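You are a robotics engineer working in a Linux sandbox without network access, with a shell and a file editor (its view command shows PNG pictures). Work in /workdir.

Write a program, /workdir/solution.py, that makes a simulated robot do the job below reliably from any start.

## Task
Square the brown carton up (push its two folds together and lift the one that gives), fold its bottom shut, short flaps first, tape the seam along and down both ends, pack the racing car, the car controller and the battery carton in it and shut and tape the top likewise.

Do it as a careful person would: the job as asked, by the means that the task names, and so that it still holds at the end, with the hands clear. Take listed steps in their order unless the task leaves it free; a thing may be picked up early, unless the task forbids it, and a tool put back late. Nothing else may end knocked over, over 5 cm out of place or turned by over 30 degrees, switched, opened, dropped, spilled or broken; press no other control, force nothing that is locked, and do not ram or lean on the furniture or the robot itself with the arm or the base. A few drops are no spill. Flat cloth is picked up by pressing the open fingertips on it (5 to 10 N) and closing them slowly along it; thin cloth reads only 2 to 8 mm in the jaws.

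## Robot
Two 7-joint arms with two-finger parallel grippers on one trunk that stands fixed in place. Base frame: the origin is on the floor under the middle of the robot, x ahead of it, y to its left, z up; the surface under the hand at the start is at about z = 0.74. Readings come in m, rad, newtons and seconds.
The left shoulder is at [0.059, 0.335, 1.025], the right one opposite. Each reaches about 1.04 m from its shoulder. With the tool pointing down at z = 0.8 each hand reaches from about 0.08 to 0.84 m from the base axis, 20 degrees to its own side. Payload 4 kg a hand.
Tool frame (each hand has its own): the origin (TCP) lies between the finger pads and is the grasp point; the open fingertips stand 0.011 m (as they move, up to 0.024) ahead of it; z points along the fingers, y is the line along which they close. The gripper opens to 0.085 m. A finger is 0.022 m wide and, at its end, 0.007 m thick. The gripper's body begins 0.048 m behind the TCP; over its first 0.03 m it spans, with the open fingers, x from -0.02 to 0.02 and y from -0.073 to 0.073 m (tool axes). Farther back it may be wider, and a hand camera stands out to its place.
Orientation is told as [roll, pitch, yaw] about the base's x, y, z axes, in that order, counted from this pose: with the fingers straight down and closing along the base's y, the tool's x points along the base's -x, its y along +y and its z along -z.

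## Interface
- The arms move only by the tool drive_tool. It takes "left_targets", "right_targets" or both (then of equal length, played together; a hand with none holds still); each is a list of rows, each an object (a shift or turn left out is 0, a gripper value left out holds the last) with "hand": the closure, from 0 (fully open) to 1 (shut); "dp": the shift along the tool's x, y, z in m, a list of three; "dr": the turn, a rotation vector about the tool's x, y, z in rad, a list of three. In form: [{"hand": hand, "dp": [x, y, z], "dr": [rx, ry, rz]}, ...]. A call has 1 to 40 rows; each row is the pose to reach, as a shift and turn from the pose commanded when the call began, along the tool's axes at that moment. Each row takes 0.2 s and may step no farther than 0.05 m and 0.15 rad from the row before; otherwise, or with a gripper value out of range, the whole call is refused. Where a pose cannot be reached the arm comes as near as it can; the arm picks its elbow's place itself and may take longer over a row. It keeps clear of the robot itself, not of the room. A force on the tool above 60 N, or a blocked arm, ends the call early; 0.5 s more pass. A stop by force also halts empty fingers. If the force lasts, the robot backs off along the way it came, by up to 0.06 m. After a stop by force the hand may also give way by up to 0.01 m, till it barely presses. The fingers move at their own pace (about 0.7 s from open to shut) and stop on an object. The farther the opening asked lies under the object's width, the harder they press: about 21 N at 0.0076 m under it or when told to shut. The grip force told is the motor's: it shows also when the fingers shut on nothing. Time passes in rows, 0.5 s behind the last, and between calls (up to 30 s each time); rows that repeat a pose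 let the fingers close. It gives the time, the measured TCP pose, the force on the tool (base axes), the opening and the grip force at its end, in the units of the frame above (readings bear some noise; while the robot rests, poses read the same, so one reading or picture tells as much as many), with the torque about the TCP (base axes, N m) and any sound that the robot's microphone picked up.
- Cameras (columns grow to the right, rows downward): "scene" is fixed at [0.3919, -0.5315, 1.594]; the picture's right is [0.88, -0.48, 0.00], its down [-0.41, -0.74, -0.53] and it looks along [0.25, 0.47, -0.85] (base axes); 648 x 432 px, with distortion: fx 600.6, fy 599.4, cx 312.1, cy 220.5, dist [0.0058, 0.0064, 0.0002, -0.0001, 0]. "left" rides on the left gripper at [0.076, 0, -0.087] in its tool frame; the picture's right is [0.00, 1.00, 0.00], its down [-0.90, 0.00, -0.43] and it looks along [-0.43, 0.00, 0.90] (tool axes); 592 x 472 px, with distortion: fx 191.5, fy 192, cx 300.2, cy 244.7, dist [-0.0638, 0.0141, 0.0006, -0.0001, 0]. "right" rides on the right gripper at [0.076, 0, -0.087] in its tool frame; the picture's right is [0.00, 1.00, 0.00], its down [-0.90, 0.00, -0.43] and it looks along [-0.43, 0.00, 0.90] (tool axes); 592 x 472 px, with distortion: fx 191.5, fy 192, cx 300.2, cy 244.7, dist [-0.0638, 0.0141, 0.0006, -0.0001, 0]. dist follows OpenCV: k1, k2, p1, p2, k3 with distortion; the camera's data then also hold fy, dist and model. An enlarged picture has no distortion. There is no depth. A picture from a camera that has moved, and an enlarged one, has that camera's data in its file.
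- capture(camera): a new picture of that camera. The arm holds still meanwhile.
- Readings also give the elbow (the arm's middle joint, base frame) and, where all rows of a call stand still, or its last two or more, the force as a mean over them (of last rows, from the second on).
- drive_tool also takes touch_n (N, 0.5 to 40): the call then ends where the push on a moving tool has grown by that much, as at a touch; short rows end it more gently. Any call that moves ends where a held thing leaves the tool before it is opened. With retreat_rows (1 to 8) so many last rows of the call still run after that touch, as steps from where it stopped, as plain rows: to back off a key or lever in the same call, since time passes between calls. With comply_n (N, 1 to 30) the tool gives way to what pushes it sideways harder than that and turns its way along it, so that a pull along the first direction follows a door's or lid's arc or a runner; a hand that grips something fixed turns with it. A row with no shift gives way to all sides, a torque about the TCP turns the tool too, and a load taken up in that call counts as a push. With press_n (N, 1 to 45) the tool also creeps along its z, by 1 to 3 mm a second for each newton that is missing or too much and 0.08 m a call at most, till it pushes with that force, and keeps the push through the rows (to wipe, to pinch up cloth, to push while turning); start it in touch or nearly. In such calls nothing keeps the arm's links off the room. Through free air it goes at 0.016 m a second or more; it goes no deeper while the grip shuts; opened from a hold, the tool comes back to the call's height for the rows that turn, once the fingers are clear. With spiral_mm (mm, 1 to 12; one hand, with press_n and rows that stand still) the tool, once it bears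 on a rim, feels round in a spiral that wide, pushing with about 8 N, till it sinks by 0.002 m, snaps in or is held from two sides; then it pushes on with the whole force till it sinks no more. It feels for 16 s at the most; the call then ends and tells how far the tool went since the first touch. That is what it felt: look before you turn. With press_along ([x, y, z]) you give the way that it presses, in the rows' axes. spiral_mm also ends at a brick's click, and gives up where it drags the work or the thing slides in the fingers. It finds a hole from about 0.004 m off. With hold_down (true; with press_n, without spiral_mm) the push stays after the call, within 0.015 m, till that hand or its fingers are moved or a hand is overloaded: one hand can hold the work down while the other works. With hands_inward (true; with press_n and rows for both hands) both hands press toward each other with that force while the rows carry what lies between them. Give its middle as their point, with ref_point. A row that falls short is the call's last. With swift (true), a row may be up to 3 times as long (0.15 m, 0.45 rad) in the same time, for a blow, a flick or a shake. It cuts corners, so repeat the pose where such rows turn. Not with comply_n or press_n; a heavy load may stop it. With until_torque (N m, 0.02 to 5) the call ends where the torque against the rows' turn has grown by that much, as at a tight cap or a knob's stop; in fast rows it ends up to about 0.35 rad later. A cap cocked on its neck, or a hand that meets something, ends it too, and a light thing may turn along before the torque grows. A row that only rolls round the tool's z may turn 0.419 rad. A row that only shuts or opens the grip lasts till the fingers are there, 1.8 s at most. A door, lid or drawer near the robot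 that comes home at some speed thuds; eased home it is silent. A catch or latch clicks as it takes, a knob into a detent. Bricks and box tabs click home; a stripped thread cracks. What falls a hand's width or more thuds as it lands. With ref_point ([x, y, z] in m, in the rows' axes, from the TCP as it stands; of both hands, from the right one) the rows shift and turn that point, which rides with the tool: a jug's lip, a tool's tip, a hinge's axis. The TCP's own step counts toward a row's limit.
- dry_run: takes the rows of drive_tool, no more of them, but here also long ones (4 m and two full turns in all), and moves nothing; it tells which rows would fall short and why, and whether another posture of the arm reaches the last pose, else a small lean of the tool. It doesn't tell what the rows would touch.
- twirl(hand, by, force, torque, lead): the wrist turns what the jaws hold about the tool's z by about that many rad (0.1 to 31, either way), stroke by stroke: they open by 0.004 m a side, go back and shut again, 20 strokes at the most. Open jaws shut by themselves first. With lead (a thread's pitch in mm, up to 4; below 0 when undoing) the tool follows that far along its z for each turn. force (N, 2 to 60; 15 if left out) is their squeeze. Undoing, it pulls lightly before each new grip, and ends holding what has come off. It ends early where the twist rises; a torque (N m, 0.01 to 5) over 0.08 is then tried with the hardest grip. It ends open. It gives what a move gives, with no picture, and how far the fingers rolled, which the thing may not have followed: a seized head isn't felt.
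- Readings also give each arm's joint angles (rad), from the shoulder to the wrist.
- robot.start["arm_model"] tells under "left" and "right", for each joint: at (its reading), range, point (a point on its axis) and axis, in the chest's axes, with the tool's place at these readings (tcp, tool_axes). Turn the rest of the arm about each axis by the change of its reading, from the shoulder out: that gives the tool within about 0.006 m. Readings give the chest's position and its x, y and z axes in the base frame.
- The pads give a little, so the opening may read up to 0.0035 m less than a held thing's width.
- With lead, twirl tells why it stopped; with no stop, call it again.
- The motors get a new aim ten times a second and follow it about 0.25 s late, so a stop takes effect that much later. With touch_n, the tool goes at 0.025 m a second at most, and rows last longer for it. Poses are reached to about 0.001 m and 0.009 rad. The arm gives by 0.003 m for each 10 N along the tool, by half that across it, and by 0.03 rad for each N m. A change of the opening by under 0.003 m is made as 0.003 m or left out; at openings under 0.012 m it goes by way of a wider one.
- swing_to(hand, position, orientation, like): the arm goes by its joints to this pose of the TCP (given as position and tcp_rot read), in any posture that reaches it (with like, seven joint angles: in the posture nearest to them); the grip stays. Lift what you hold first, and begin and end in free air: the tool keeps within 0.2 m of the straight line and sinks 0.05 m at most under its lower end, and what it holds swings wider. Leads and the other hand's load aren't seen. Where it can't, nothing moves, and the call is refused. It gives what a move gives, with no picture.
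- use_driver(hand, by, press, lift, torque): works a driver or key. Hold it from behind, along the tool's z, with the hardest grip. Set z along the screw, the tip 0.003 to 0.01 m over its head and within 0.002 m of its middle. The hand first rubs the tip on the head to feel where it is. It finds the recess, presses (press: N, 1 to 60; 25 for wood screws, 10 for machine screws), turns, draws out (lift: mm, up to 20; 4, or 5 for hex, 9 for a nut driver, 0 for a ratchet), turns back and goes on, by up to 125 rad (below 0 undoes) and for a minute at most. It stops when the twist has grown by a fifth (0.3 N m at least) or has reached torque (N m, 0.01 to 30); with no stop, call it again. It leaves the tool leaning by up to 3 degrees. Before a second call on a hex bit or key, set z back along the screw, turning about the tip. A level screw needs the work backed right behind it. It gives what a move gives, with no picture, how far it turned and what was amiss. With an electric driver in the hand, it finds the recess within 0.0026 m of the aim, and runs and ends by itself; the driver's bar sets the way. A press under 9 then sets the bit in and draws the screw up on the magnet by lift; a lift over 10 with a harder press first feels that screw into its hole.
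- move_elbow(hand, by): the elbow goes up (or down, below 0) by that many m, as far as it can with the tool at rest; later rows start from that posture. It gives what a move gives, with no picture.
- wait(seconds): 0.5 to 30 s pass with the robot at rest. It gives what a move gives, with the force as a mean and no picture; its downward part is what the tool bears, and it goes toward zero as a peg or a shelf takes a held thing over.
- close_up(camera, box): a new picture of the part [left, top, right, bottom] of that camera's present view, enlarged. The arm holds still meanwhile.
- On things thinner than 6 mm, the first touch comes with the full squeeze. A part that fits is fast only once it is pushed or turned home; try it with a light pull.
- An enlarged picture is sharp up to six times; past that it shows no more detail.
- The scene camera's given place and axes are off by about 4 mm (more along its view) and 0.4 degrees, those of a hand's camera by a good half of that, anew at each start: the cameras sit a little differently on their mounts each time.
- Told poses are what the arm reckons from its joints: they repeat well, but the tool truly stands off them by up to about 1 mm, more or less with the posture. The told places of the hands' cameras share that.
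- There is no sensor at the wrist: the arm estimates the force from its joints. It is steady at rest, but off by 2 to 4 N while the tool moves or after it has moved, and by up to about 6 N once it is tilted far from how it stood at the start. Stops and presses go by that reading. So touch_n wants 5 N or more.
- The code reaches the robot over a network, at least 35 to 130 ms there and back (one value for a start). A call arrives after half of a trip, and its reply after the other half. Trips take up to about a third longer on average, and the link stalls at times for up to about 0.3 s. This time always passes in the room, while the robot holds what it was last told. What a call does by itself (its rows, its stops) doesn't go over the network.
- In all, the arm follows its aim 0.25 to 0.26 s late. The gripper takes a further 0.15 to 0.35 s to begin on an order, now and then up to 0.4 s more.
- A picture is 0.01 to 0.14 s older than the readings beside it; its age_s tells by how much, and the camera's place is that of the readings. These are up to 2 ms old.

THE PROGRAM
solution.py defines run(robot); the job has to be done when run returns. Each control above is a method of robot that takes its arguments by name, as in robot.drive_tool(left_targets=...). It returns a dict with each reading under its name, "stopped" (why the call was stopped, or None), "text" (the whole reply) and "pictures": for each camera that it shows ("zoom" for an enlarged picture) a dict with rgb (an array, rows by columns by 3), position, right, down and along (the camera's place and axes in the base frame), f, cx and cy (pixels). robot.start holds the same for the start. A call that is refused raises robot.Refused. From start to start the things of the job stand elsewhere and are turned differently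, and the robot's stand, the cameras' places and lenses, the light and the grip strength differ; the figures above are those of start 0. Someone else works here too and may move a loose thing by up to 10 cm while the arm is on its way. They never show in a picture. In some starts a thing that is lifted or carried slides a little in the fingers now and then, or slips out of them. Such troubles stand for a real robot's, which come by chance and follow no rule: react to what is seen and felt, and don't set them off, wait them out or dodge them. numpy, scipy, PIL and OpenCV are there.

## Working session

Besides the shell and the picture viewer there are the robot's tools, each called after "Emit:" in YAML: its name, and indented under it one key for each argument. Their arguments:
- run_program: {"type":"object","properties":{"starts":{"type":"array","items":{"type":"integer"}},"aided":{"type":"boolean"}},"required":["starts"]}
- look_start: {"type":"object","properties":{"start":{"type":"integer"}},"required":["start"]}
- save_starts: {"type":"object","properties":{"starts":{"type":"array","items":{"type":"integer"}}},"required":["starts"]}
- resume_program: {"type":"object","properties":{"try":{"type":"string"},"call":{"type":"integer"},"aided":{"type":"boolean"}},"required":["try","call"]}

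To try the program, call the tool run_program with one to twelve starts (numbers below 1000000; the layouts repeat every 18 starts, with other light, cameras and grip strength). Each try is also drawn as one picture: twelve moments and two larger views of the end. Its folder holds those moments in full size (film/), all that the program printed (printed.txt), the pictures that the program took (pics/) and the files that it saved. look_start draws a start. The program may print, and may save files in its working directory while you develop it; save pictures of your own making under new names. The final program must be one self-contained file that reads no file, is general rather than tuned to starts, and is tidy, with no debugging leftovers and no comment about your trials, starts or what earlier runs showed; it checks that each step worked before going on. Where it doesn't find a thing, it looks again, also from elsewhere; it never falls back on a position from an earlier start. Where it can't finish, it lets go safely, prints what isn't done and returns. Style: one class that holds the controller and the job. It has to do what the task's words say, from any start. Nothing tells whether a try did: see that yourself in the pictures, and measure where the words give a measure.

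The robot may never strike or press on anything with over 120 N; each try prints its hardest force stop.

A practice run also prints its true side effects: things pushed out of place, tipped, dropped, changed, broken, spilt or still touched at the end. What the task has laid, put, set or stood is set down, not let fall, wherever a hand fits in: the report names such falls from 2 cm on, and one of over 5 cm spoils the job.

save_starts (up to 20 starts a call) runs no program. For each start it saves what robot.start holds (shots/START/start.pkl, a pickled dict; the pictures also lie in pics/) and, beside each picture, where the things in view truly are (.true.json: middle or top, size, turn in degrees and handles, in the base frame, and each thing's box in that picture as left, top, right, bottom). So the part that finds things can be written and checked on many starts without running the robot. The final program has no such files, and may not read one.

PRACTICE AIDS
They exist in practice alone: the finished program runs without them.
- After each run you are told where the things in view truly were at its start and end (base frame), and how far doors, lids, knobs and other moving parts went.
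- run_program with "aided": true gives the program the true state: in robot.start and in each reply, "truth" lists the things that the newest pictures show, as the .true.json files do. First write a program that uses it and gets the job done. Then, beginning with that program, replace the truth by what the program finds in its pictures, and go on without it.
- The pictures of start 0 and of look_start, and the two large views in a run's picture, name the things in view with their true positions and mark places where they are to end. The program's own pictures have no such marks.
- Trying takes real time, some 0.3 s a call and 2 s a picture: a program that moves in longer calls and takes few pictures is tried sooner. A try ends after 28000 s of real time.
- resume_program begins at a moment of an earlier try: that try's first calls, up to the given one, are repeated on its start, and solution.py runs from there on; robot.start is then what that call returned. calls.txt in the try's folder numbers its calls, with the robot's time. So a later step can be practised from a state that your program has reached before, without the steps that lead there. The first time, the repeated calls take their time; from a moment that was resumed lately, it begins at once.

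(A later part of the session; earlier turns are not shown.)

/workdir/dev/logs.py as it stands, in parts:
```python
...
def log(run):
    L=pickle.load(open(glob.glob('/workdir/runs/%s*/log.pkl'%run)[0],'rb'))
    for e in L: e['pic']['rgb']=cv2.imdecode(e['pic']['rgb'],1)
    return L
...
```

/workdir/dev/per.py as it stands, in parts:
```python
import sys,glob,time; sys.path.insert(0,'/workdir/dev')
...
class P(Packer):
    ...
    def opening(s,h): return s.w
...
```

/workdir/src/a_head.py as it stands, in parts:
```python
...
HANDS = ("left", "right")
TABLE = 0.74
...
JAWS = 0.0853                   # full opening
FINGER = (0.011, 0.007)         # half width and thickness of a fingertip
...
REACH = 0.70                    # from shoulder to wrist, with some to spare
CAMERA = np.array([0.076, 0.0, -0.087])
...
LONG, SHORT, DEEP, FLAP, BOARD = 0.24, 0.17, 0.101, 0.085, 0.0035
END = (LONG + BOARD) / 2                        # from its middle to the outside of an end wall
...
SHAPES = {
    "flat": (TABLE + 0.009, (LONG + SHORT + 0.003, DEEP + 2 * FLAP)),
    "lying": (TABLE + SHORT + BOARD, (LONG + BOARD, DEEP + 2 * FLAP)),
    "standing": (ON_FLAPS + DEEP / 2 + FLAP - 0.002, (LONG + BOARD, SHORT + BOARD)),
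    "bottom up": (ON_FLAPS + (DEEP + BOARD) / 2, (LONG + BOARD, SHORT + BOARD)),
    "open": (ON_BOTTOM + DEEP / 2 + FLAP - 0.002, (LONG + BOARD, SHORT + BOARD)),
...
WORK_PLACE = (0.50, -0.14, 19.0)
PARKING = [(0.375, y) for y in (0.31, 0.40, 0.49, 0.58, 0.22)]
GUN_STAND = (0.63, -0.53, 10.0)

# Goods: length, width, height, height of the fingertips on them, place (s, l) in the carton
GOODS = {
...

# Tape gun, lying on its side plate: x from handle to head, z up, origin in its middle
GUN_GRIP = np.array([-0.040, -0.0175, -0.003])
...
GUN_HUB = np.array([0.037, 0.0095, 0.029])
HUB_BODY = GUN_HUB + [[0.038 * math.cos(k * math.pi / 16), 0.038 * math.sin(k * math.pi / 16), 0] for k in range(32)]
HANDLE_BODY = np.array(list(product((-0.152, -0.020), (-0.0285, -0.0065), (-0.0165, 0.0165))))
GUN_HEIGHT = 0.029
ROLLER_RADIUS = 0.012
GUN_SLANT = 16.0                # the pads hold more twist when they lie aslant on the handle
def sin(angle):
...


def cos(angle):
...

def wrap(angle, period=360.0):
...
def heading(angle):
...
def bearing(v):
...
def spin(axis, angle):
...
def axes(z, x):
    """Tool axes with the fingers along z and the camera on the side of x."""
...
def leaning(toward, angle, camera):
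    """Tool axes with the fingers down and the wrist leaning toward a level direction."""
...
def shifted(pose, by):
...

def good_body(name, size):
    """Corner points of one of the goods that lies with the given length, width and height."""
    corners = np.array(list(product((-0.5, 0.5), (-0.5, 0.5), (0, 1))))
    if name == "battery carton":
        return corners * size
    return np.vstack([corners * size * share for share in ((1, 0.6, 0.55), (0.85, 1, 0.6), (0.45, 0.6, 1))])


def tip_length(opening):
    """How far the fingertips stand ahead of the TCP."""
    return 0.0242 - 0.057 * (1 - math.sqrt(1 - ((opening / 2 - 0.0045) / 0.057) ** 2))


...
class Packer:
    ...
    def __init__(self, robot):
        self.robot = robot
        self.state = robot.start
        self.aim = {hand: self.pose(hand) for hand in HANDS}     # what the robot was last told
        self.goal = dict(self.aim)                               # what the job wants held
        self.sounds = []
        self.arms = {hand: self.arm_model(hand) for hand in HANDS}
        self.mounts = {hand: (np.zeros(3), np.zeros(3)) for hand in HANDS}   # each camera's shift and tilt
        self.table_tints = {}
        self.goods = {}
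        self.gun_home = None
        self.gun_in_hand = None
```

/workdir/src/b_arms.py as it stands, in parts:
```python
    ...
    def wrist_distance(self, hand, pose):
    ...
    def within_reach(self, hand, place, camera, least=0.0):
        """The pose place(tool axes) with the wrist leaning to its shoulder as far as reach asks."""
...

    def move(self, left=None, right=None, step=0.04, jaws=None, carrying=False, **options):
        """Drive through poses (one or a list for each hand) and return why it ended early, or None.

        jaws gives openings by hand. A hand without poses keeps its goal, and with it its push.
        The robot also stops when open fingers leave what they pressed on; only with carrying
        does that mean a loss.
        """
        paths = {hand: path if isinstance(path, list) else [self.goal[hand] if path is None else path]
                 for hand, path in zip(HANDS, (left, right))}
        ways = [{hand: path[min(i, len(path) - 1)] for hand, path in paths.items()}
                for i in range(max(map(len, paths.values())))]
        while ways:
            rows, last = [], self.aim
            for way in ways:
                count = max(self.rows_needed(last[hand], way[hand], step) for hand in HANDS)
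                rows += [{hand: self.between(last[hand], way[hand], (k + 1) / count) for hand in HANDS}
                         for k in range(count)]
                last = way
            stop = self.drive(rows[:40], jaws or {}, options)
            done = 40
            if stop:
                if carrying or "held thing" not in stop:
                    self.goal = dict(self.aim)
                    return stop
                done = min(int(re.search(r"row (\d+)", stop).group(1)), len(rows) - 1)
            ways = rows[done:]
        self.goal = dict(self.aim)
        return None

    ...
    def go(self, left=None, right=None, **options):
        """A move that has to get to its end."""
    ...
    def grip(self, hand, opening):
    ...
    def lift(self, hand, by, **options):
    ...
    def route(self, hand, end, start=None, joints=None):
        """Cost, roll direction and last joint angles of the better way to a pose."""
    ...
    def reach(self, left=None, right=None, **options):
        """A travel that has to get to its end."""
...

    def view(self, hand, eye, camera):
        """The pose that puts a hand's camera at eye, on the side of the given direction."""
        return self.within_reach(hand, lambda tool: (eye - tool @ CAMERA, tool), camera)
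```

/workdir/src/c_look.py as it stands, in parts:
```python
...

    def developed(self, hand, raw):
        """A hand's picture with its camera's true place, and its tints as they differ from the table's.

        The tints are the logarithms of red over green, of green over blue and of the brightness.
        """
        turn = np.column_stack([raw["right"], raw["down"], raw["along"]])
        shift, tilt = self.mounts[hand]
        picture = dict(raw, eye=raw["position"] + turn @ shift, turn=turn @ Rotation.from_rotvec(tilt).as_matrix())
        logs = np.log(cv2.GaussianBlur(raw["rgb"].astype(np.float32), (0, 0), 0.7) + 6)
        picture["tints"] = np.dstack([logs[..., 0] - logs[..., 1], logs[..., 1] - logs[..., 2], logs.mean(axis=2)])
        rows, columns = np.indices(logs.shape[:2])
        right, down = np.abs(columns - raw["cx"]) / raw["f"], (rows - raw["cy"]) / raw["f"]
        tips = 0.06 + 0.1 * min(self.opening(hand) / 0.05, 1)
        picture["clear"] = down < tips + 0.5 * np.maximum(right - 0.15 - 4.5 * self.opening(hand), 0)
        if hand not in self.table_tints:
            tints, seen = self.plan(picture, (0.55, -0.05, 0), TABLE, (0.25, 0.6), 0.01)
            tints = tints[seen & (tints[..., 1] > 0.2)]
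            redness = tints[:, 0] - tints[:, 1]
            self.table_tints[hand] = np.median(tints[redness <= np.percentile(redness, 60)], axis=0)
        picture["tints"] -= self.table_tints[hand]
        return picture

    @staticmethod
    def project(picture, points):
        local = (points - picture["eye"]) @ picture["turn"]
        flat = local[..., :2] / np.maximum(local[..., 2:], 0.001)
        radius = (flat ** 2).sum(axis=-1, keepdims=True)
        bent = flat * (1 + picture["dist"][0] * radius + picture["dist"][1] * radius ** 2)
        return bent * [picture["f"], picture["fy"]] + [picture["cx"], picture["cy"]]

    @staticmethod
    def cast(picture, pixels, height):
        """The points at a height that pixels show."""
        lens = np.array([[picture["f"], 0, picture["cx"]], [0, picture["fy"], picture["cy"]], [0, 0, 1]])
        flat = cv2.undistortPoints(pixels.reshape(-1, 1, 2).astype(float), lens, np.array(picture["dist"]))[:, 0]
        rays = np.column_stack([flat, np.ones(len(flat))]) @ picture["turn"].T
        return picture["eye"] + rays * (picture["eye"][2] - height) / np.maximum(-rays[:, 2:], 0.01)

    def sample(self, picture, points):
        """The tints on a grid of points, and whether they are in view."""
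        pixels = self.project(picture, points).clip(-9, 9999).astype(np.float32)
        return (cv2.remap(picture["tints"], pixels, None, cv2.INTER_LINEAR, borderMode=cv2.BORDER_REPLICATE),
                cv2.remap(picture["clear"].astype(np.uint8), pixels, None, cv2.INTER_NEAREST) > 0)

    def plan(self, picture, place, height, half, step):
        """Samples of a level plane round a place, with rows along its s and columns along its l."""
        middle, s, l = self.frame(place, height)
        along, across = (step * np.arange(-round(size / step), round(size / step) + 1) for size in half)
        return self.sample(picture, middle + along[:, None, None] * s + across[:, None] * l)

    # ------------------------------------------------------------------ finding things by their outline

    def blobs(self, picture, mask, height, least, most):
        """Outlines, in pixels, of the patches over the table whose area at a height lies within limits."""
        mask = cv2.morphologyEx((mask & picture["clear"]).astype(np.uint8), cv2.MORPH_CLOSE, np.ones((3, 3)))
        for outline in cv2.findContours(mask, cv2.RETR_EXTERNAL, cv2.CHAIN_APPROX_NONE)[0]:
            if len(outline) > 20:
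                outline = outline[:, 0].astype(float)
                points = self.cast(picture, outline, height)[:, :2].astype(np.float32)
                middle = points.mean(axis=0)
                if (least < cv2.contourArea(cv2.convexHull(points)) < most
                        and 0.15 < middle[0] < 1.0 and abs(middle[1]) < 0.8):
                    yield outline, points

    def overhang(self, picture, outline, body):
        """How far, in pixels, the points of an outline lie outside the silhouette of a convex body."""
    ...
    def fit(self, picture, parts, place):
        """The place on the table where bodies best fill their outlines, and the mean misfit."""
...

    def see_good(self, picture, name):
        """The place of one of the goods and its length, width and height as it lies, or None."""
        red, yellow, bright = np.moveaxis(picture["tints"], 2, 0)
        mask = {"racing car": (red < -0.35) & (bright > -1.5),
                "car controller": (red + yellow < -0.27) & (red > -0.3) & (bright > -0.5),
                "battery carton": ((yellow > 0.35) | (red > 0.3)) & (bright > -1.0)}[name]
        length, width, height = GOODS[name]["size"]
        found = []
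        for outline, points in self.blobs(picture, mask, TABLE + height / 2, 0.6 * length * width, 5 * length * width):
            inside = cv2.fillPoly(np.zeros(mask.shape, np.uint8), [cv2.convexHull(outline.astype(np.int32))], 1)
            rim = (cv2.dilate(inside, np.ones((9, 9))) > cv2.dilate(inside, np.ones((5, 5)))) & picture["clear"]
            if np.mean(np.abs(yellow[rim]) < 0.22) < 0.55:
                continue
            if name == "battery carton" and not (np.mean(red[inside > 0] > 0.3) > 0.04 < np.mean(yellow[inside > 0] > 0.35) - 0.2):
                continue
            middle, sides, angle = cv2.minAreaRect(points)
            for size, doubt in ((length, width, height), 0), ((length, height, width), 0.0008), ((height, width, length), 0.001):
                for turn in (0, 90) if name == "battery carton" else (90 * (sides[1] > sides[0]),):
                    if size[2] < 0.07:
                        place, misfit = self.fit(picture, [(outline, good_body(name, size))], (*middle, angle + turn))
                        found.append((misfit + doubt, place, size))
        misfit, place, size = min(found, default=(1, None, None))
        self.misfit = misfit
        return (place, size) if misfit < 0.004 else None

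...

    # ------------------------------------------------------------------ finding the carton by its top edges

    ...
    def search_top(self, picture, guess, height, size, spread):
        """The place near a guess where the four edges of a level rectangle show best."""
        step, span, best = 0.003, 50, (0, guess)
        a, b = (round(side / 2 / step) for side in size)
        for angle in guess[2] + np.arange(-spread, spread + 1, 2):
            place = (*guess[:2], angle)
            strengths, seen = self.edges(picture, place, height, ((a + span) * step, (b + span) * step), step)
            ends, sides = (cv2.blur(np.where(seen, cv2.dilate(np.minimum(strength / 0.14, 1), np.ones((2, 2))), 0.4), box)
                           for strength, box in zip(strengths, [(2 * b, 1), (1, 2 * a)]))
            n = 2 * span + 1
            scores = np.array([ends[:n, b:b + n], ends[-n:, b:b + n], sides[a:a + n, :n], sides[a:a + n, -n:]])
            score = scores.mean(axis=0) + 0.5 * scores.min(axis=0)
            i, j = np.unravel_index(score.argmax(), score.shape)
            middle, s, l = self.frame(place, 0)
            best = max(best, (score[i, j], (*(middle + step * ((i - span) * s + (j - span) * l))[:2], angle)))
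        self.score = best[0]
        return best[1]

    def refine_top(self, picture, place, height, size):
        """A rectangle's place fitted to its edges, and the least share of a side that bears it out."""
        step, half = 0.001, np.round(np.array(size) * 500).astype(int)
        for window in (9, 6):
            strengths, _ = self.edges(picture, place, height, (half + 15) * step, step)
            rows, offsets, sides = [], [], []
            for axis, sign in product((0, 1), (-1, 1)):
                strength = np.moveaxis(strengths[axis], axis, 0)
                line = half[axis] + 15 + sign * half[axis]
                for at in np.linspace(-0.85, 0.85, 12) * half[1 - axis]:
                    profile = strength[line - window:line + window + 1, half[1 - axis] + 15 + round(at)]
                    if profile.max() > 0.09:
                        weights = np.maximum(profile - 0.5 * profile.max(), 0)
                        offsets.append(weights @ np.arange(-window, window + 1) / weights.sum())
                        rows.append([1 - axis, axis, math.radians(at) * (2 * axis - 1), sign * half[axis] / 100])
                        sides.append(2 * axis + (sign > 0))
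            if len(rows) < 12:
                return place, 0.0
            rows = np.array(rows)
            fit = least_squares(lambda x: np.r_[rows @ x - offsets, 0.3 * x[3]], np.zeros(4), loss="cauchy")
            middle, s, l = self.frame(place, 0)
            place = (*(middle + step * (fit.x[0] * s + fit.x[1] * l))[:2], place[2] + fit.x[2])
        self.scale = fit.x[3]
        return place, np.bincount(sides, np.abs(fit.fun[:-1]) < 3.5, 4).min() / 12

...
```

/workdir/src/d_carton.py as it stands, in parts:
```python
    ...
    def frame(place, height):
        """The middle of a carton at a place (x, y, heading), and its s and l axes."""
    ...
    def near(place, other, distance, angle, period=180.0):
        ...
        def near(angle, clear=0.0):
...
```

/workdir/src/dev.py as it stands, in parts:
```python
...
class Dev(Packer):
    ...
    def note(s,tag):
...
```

View /workdir/tmp/m.png

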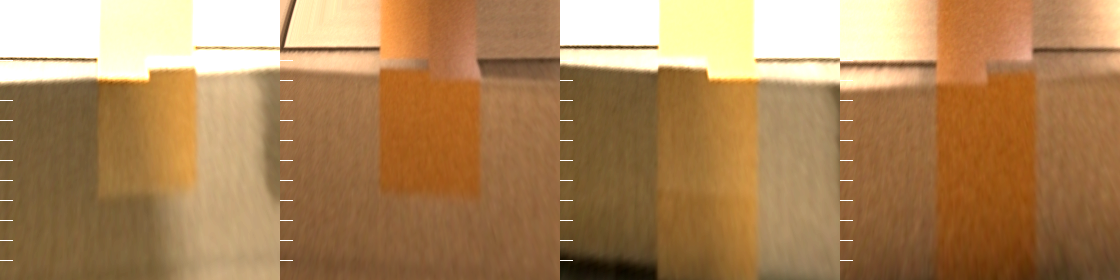

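```bash
cd /workdir && cp -r src src_054 && git init -q 2>/dev/null
python3 - <<'E'
p='/workdir/src/c_look.py'; t=open(p).read()
a=t.index('    def developed('); b=t.index('    @staticmethod\n    def project')
t=t[:a]+'''    def developed(self, hand, raw):
        """A hand's picture with the part that is clear of the fingers, and with its tints.

        The tints are the logarithms of red over green, of green over blue and of the brightness,
        less those of the table.
        """
        picture = self.mounted(raw, self.mounts[hand])
        logs = np.log(cv2.GaussianBlur(raw["rgb"].astype(np.float32), (0, 0), 0.7) + 6)
        picture["tints"] = np.dstack([logs[..., 0] - logs[..., 1], logs[..., 1] - logs[..., 2], logs.mean(axis=2)])
        rows, columns = np.indices(logs.shape[:2])
        aside, down = np.abs(columns - raw["cx"]) / raw["f"], (rows - raw["cy"]) / raw["f"]
        gap = 4 * self.opening(hand)
        picture["clear"] = down < np.where(aside < gap - 0.03, 0.5, 0.085 + 0.3 * gap + 0.65 * (aside - gap - 0.12).clip(0))
        if hand not in self.table_tints:
            tints, seen = self.plan(picture, (0.55, -0.05, 0), TABLE, (0.25, 0.6), 0.01)
            tints = tints[seen & (tints[..., 1] > 0.15)]
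            redness = tints[:, 0] - tints[:, 1]
            self.table_tints[hand] = np.median(tints[redness <= np.percentile(redness, 60)], axis=0)
        picture["tints"] -= self.table_tints[hand]
        return picture

    @staticmethod
    def mounted(picture, mount):
        """A picture with its camera's place put right by a shift and a turn in the camera's axes."""
        turn = np.column_stack([picture["right"], picture["down"], picture["along"]])
        return dict(picture, eye=picture["position"] + turn @ mount[:3],
                    turn=turn @ Rotation.from_rotvec(mount[3:]).as_matrix())

    def calibrate(self, hand, pictures):
        """Learn how a camera sits on its mount from two pictures from one point, half a turn apart."""
        eye, half, step = pictures[0]["eye"], (0.24, 0.44), 0.002
        plans = [self.plan(picture, (*eye[:2], 0), TABLE, half, step) for picture in pictures]
        details = [tints[..., 2] - cv2.GaussianBlur(tints[..., 2], (0, 0), 5) for tints, _ in plans]
        first, second = ((128 + 127 * np.tanh(4 * detail)).astype(np.uint8) for detail in details)
        both = cv2.erode((plans[0][1] & plans[1][1]).astype(np.uint8), np.ones((25, 25)))
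        spots = cv2.goodFeaturesToTrack(first, 200, 0.01, 10, mask=both, blockSize=7)
        if spots is None:
            return False
        moved, tracked, _ = cv2.calcOpticalFlowPyrLK(first, second, spots, None, maxLevel=2)
        corner = np.array([eye[0] - half[0], eye[1] - half[1], TABLE])
        pixels = [self.project(picture, corner + step * cells[tracked == 1] @ [Y, X])
                  for picture, cells in zip(pictures, (spots, moved))]

        def misfit(mount):
            one, other = (self.cast(self.mounted(picture, mount), own, TABLE) for picture, own in zip(pictures, pixels))
            return np.r_[(one - other)[:, :2].ravel() / 0.001, mount / np.repeat([0.003, 0.006], 3)]

        result = least_squares(misfit, np.zeros(6), x_scale=0.001, loss="soft_l1")
        result = least_squares(misfit, result.x, x_scale=0.001, loss="cauchy")
        agreeing = np.sum(np.linalg.norm(result.fun[:-6].reshape(-1, 2), axis=1) < 1.5)
        self.note("mount %s %s %d of %d" % (hand, result.x * 1e3, agreeing, len(pixels[0])))
        if agreeing >= 20:
            self.mounts[hand] = result.x
        return agreeing >= 20

'''+t[b:]
a=t.index('    def see_good('); b=t.index('    # ------------------------------------------------------------------ finding the carton by')
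t=t[:a]+'''    @staticmethod
    def coloured(tints, name):
        """Where a picture's tints are those of a thing."""
        red, yellow, bright = np.moveaxis(tints, -1, 0)
        if name == "racing car":
            return (red < -0.35) & (bright > -1.7)
        if name == "car controller":
            return (red + yellow < -0.28) & (red > -0.3) & (bright > -0.5)
        if name == "battery carton":
            return ((yellow > 0.25) | ((red - yellow > 0.35) & (red > 0.1))) & (bright > -1.0)
        return (red - yellow > 0.55) & (red > 0.35)

    def see_good(self, picture, name):
        """The place of one of the goods with its length, width and height as it lies, or None."""
        red, yellow, _ = np.moveaxis(picture["tints"], 2, 0)
        length, width, height = GOODS[name]["size"]
        boxy, found = name == "battery carton", []
        ways = [((length, width, height), 0), ((length, height, width), 0.0008)] + [((height, width, length), 0.0008)] * boxy
        for outline, points in self.blobs(picture, name, TABLE + height / 2, 0.6 * length * width, 5 * length * width):
            inside = cv2.fillPoly(np.zeros(red.shape, np.uint8), [cv2.convexHull(outline.astype(np.int32))], 1)
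            round_it = (cv2.dilate(inside, np.ones((9, 9))) > cv2.dilate(inside, np.ones((5, 5)))) & picture["clear"]
            on_table = np.sum(np.abs(yellow[round_it]) < 0.22) > 0.55 * round_it.sum()
            striped = np.mean(red[inside > 0] > 0.2) > 0.04 and np.mean(yellow[inside > 0] > 0.25) > 0.25
            if on_table and (striped or not boxy):
                middle, sides, angle = cv2.minAreaRect(points)
                for (size, doubt), turn in product(ways, (0, 90) if boxy else [90 * (sides[1] > sides[0])]):
                    place, misfit = self.fit(picture, [(outline, good_body(size, boxy))], (*middle, angle + turn))
                    found.append((misfit + doubt, (*place, size)))
        misfit, place = min(found, default=(1, None))
        self.misfit = misfit
        return place if misfit < 0.003 else None

    def see_gun(self, picture):
        """The place of the tape gun, lying on its side plate, or None."""
        found = []
        for (hub, hub_points), (handle, handle_points) in permutations(self.blobs(picture, "gun", TABLE + 0.05, 0.001, 0.008), 2):
            line = hub_points.mean(axis=0) - handle_points.mean(axis=0)
            if 0.07 < np.linalg.norm(line) < 0.17:
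                angle = bearing(line) - 12
                guess = hub_points.mean(axis=0) - (spin(Z, angle) @ GUN_HUB)[:2]
                parts = [(hub, HUB_BODY + GUN_HEIGHT * Z), (handle, HANDLE_BODY + GUN_HEIGHT * Z)]
                found.append(self.fit(picture, parts, (*guess, angle))[::-1])
        misfit, place = min(found, default=(1, None))
        self.misfit = misfit
        return place if misfit < 0.003 else None

    def see_gun_in_hand(self, picture):
        """How far the handle has slid lengthwise and crosswise between the pads and has turned, or None."""
        mask = cv2.morphologyEx(self.coloured(picture["tints"], "gun").astype(np.uint8), cv2.MORPH_OPEN, np.ones((5, 5)))
        outlines = cv2.findContours(mask, cv2.RETR_EXTERNAL, cv2.CHAIN_APPROX_NONE)[0]
        hub = max(outlines, key=cv2.contourArea, default=None)
        if hub is None or cv2.contourArea(hub) < 6000:
            return None
        outline, (position, tool) = hub[::4, 0].astype(float), self.pose("right")

        def misfit(slip):
            origin, turn = gun_in_hand(slip)
            body = position + (origin + HUB_BODY @ turn.T) @ tool.T
            return np.r_[self.overhang(picture, outline, body), 3 * slip / [0.005, 0.002, 3]]

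        result = least_squares(misfit, np.zeros(3), x_scale=[0.001, 0.001, 1], loss="soft_l1", max_nfev=30)
        self.misfit = np.median(np.abs(result.fun))
        return result.x if np.median(np.abs(result.fun)) < 4 else None

    def see_tape(self, picture, seam, end):
        """Whether tape covers one half of a seam and runs on down the wall at that end."""
        top, s, l = seam
        run = np.r_[np.arange(-END, -0.006, 0.002), np.arange(0.012, 0.04, 0.001)][:, None, None]
        across = np.array([-0.046, -0.038, -0.014, -0.007, 0.007, 0.014, 0.038, 0.046])[:, None]
        tints, _ = self.sample(picture, top + end * (END + run.clip(None, 0)) * s - run.clip(0) * Z + across * l)
        tape = np.median(tints[:, 2:6], axis=1)
        darker, glossy = (tape - np.median(tints[:, [0, 1, 6, 7]], axis=1)) @ (X + Y), tape[:, 2] - tints[:, [1, 6], 2].max(axis=1)
        self.taped = np.array([np.median(part) for part in np.array_split(darker, 9)])
        return all(np.median(part) > 0.15 for part in np.array_split(np.maximum(darker, glossy), 9))

    def see_packed(self, picture, place):
        """The names of the goods that show on the floor of the open carton."""
        tints, _ = self.plan(picture, place, TABLE + 0.035, (LONG / 2 - 0.008, SHORT / 2 - 0.008), 0.002)
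        tints = tints - np.median(tints, axis=(0, 1))
        shares = {name: self.coloured(tints, name).sum() * 0.002 ** 2 / np.prod(GOODS[name]["size"][:2]) for name in GOODS}
        self.note("packed %s" % np.round(list(shares.values()), 2))
        return [name for name in GOODS if shares[name] > 0.25]

'''+t[b:]
t=t.replace('''    def blobs(self, picture, mask, height, least, most):
        """Outlines, in pixels, of the patches over the table whose area at a height lies within limits."""
        mask = cv2.morphologyEx((mask & picture["clear"]).astype(np.uint8), cv2.MORPH_CLOSE, np.ones((3, 3)))
''','''    def blobs(self, picture, name, height, least, most):
        """Outlines, as pixels and as points at a height, of a thing's colour with an area within limits."""
        mask = (self.coloured(picture["tints"], name) & picture["clear"]).astype(np.uint8)
        mask = cv2.morphologyEx(mask, cv2.MORPH_CLOSE, np.ones((3, 3)))
''')
t=t.replace('''        step, span, best = 0.003, 50, (0, guess)''','''        step, span, best = 0.003, 70 if spread > 45 else 45, (0, guess)''')
t=t.replace('''"""A rectangle's place fitted to its edges, and the least share of a side that bears it out."""''','''"""A rectangle's place fitted to its edges, and whether they bear it out."""''')
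t=t.replace("return place, 0.0\n","return place, False\n")
a=t.index('        self.scale = fit.x[3]')
t=t[:a]+'''        support = np.sort(np.bincount(sides, np.abs(fit.fun[:-1]) < 3.5, 4))
        self.support, self.scale = support, fit.x[3]
        return place, support[1] >= 6 and support.sum() >= 30 and abs(fit.x[3]) < 4

    def see_carton(self, picture, shape, guess, spread):
        """The carton's likeliest place in a shape, and whether it is sure.

        The heading of the flat one leads from its long wall to its short one; the slits show which is which.
        """
        height, size = SHAPES[shape]
        place, sure = self.refine_top(picture, self.search_top(picture, guess, height, size, spread), height, size)
        if shape != "flat":
            return place, sure
        bright = self.plan(picture, place, height, (0.05, 0.125), 0.001)[0][..., 2]
        profile = np.hstack([bright[:, :60], bright[:, -60:]]).mean(axis=1)
        behind, ahead = (np.median(part) - part.min() for part in (profile[:31], profile[-31:]))
        self.slit = behind, ahead
        return (*place[:2], wrap(place[2] + 180 * (behind > ahead))), sure and abs(ahead - behind) > 0.08
'''
open(p,'w').write(t)

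p='/workdir/src/a_head.py'; t=open(p).read()
a=t.index('def good_body('); b=t.index('def tip_length(')
t=t[:a]+'''def good_body(size, boxy):
    """Corner points of a box, or of a rounded thing, with the given length, width and height."""
    corners = np.array(list(product((-0.5, 0.5), (-0.5, 0.5), (0, 1)))) * size
    return corners if boxy else np.vstack([corners * share for share in ((1, 0.6, 0.55), (0.85, 1, 0.6), (0.45, 0.6, 1))])


def gun_in_hand(slip):
    """The gun's origin and axes in the tool's frame, once its handle has slid and turned by slip."""
    turn = (np.diag([1.0, -1.0, -1.0]) @ spin(Y, GUN_SLANT + slip[2])).T
    return -turn @ (GUN_GRIP - [slip[0], 0, slip[1]]), turn


'''+t[b:]
a=t.index('        self.mounts =')
t=t[:a]+'''        self.mounts = {hand: np.zeros(6) for hand in HANDS}      # each camera's shift and turn on its mount
        self.table_tints = {}
        self.loads = {}                                          # by hand: name and width of what it carries
        self.places = {}                                         # by name: where a thing was last seen or put
        self.gun_home = None
        self.gun_slip = np.zeros(3)
'''
t=t.replace('''PARKING = [(0.375, y) for y in (0.31, 0.40, 0.49, 0.58, 0.22)]
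GUN_STAND = (0.63, -0.53, 10.0)
''','''PARKING = [(0.375, 0.49), (0.375, 0.40), (0.375, 0.31)]
GUN_STAND = (0.63, -0.53, 10.0)

# The points of the table that each hand looks at when it searches
LOOKOUTS = {
    "left": [(0.52, 0.08), (0.76, 0.08), (0.38, 0.40), (0.30, 0.05), (0.62, 0.35), (0.55, -0.22)],
    "right": [(0.60, -0.52), (0.42, -0.50), (0.76, -0.50), (0.70, -0.25)],
}
''')
a=t.index('# Goods:'); b=t.index('# Tape gun, lying')
t=t[:a]+'''# Goods: length, width and height, and their place (s, l) in the carton
GOODS = {
    "racing car": dict(size=(0.122, 0.055, 0.036), slot=(0.038, 0.004)),
    "car controller": dict(size=(0.104, 0.038, 0.032), slot=(-0.028, 0.010)),
    "battery carton": dict(size=(0.060, 0.032, 0.053), slot=(-0.082, 0.0)),
}

'''+t[b:]
t=t.replace("GUN_HEIGHT = 0.029\n","GUN_HEIGHT, HANDLE_WIDTH = 0.029, 0.022\n")
open(p,'w').write(t)

p='/workdir/src/b_arms.py'; t=open(p).read()
t=t.replace("step=0.04, jaws=None, carrying=False, **options):","step=0.04, jaws=None, **options):")
t=t.replace('''        The robot also stops when open fingers leave what they pressed on; only with carrying
        does that mean a loss.
''','''        The robot also reports a held thing gone when open fingers leave what they pressed on,
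        so a loss is judged by the opening.
''')
t=t.replace('''            done = 40
            if stop:
                if carrying or "held thing" not in stop:
''','''            done = 40
            for hand, (name, width) in list(self.loads.items()):
                if self.opening(hand) < 0.6 * width:
                    del self.loads[hand]
                    stop = f"the {name} slipped out of the fingers"
            if stop:
                if "held thing" not in stop:
''')
a=t.index('    def view(')
t=t[:a]+'''    def view(self, hand, point, distance, camera):
        """The pose from which a hand's camera sees a point straight along the fingers."""
        return self.within_reach(hand, lambda tool: (point - tool @ (CAMERA + distance * Z), tool), camera)
'''
open(p,'w').write(t)
E
cat > src/c_sight.py <<'E'

    # ------------------------------------------------------------------ looking for things

    def survey(self):
        """Look down on the table with both hands, turn them round and look again."""
        for shift in (0, -0.06):
            views = {hand: [] for hand in HANDS}
            for camera in (-X, X):
                self.reach(*[self.view(hand, np.array([0.53 + shift, y, TABLE]), 0.41, camera)
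                             for hand, y in zip(HANDS, (0.10, -0.34))], jaws={"left": 0, "right": 0})
                for hand in HANDS:
                    views[hand].append(self.picture(hand))
            if all([self.calibrate(hand, views[hand]) for hand in HANDS]):
                break
        for name in GOODS:
            self.places[name] = self.see_good(views["left"][1], name) or self.see_good(views["left"][0], name)
        self.places["tape gun"] = self.see_gun(views["right"][0]) or self.see_gun(views["right"][1])

    def find(self, name):
        """The place of the gun or of one of the goods: sought where it was, beside that, then all over."""
        hand, see = ("left", partial(self.see_good, name=name)) if name in GOODS else ("right", self.see_gun)

        def look(spot, distance):
            self.reach(**{hand: self.view(hand, np.array([*spot[:2], TABLE + 0.03]), distance, X)}, jaws={hand: 0})
            return see(self.picture(hand))

        last = self.places.get(name)
        spots = [np.add(last[:2], shift) for shift in ((-0.02, 0), (-0.08, 0.08), (0.06, -0.08))] if last else []
        for count, spot in enumerate(spots + LOOKOUTS[hand]):
            place = look(spot, 0.33 if count < len(spots) else 0.4)
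            if place:
                if math.dist(place[:2], spot) > 0.06:
                    place = look((place[0] - 0.02, place[1]), 0.33) or place
                self.places[name] = place
                return place
        raise RuntimeError(f"the {name} is not to be seen")

    def look_for_carton(self, shape, guess, spread=16, held=False):
        """The carton's place if it has a given shape, else None. The left hand may be holding it."""
        height, aimed = SHAPES[shape][0], guess
        for count in range(5):
            middle, s, l = self.frame(aimed, height)
            side = math.copysign(1, l @ heading(60)) * (-1 if count in (2, 4) else 1)
            eye = middle + (0.05 * held + 0.04 * (count > 2)) * s
            self.reach(right=self.view("right", eye, min(0.41, 1.24 - height), side * l), jaws={"right": 0})
            place, sure = self.see_carton(self.picture("right"), shape, aimed, 90 if count > 1 and not held else spread)
            if sure and (count > 1 or self.near(place, aimed, 0.05, 20)):
                self.places["carton"] = place
                return place
            aimed = place if sure or (shape == "flat" and count < 2) else guess
        return None

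    def find_carton(self, shape, **options):
        place = self.look_for_carton(shape, self.places["carton"], **options)
        if place is None:
            raise RuntimeError(f"the carton is not to be seen {shape}")
        return place

    def is_taped(self, seam):
        """Look at both ends of a seam, from a second point where the first shows no tape."""
        top, s, l = seam
        for hand, end in zip(HANDS, (-1, 1)):
            for out, up in ((0.21, 0.15), (0.23, 0.2)):
                poses = {other: self.aside(other) for other in HANDS}
                poses[hand] = self.view(hand, top + end * out * s - 0.02 * l, up, -l)
                self.reach(**poses, jaws={hand: 0})
                if self.see_tape(self.picture(hand), seam, end):
                    break
            else:
                return False
        return True
E
cat > src/f_goods.py <<'E'

    # ------------------------------------------------------------------ the goods

    @staticmethod
    def grasp(place, crosswise, flip, lean, offset=0.0):
        """A pose round one of the goods, and the width between the pads.

        The wrist leans to the camera's side, and the fingers take it offset from its middle to the other.
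        """
        length, width, height = place[3]
        width = length if crosswise else width
        along = heading(place[2] + 90 * crosswise + flip)
        rise = 0.22 * height + FINGER[0] * abs(sin(lean)) + tip_length(width) * cos(lean)
        point = np.array([place[0], place[1], TABLE + rise]) + (0.008 * sin(lean) - offset) * along
        return (point, leaning(along, lean, along)), width

    @staticmethod
    def carried(pose, place, to, rise=0.0):
        """The pose of a hand that has taken a thing from one place on the table to another."""
        turn = spin(Z, to[2] - place[2])
        return np.array([to[0], to[1], rise]) + turn @ (pose[0] - [place[0], place[1], 0]), turn @ pose[1]

    def take(self, name, choose):
        """Close the left hand on a thing and give its place, with what choose(place) has picked for it."""
        place, confirmed = self.find(name), False
        for _ in range(5):
            pose, width, end = choose(place)
            self.reach(shifted(pose, 0.2 * Z), jaws={"left": min(width + 0.028, JAWS)})
            self.go(shifted(pose, 0.07 * Z))
            seen = self.see_good(self.picture("left"), name)
            if self.near(seen, place, 0.007, 7) if seen else confirmed:
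                break
            self.lift("left", 0.13)
            seen = self.find(name)
            place, confirmed = seen, self.near(seen, place, 0.007, 7)
        else:
            raise RuntimeError(f"the {name} does not stay in sight")
        self.go(pose, step=0.012, touch_n=12)
        self.grip("left", 0)
        self.note("took")
        if abs(self.opening("left") - width) > 0.006:
            raise RuntimeError(f"the fingers have not closed on the {name}")
        self.loads["left"] = name, width
        return place, pose, end

    def set_down(self, pose, leeway=0.012):
        """Lower what the left hand carries till it rests, and let it go."""
        self.move(shifted(pose, 0.03 * Z), step=0.025, touch_n=14 if self.goal["left"][0][2] - pose[0][2] < 0.1 else None)
        if "left" in self.loads and self.pose("left")[0][2] < pose[0][2] + 0.035:
            self.move(pose, step=0.006, touch_n=8)
        self.note("set")
        if "left" not in self.loads or self.pose("left")[0][2] > pose[0][2] + leeway:
            raise RuntimeError("a thing has not come to rest where it should")
        self.grip("left", self.loads.pop("left")[1] + 0.01)

    def park(self, name, spot):
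        """Put one of the goods out of the carton's way, where it can be taken from straight above."""
        def choose(place):
            for lean, crosswise, flip in product((0, 10, -10, 18, -18, -26, -34, -42), (0, 1), (0, 180)):
                pose, width = self.grasp(place, crosswise, flip, lean)
                above = shifted(pose, 0.2 * Z)
                if width > 0.07 or self.wrist_distance("left", above) > REACH + 0.02:
                    continue
                cost, _, joints = self.route("left", above)
                for end in (self.carried(pose, place, (*spot, to)) for to in (0, 180) if cost < 0.3):
                    if self.route("left", end, pose, joints)[0] < 0.3:
                        return pose, width, end
            raise RuntimeError(f"the {name} is out of reach")

        place, pose, end = self.take(name, choose)
        corner = np.array([spot[0], min(place[1], spot[1])])
        way = np.vstack([np.linspace(place[:2], corner, 20), np.linspace(corner, spot, 20)])
        others = [self.places[other][:2] for other in GOODS if other != name and self.places[other]]
        crowded = any(np.linalg.norm(way[:-2] - other, axis=1).min() < 0.125 for other in others if other[1] < spot[1])
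        rise = (0.068 if crowded else 0.03) * Z
        self.lift("left", rise[2], step=0.02)
        self.reach(shifted(end, rise + (corner[1] - spot[1]) * Y))
        self.go(shifted(end, rise))
        self.set_down(end)
        self.lift("left", 0.2)
        self.places[name] = (*spot, 0)

    def pack(self, name):
        """Set one of the goods down in its place in the open carton, crosswise to the seam."""
        carton = self.find_carton("open")
        self.reach(right=self.aside("right"))
        middle, s, l = self.frame(carton, 0)
        slot, small = GOODS[name]["slot"], GOODS[name]["size"][0] < 0.07
        spot = middle + slot[0] * s + slot[1] * l

        def choose(place):
            options = []
            for flip in (0, 180):
                pose, width = self.grasp(place, small, flip, 10 * small, 0 if small else 0.022 - slot[1])
                end = self.carried(pose, place, (*spot[:2], carton[2] - 90 - flip), 2 * BOARD)
                options.append((self.route("left", shifted(pose, 0.2 * Z))[0], flip, (pose, width, end)))
            return min(options)[2]

        _, pose, end = self.take(name, choose)
        above = shifted(end, (DEEP + FLAP + 0.012) * Z)
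        self.lift("left", 0.07)
        self.reach((np.r_[middle[:2] + 0.24 * l[:2] - 0.06 * s[:2], pose[0][2] + 0.07], end[1]))
        self.lift("left", above[0][2] - self.goal["left"][0][2])
        self.go(above)
        self.go(shifted(end, 0.06 * Z), step=0.025)
        self.set_down(end, 0.045)
        self.go(above, step=0.03)
        self.reach(self.aside("left"))
E
```

```text
(no output)
```

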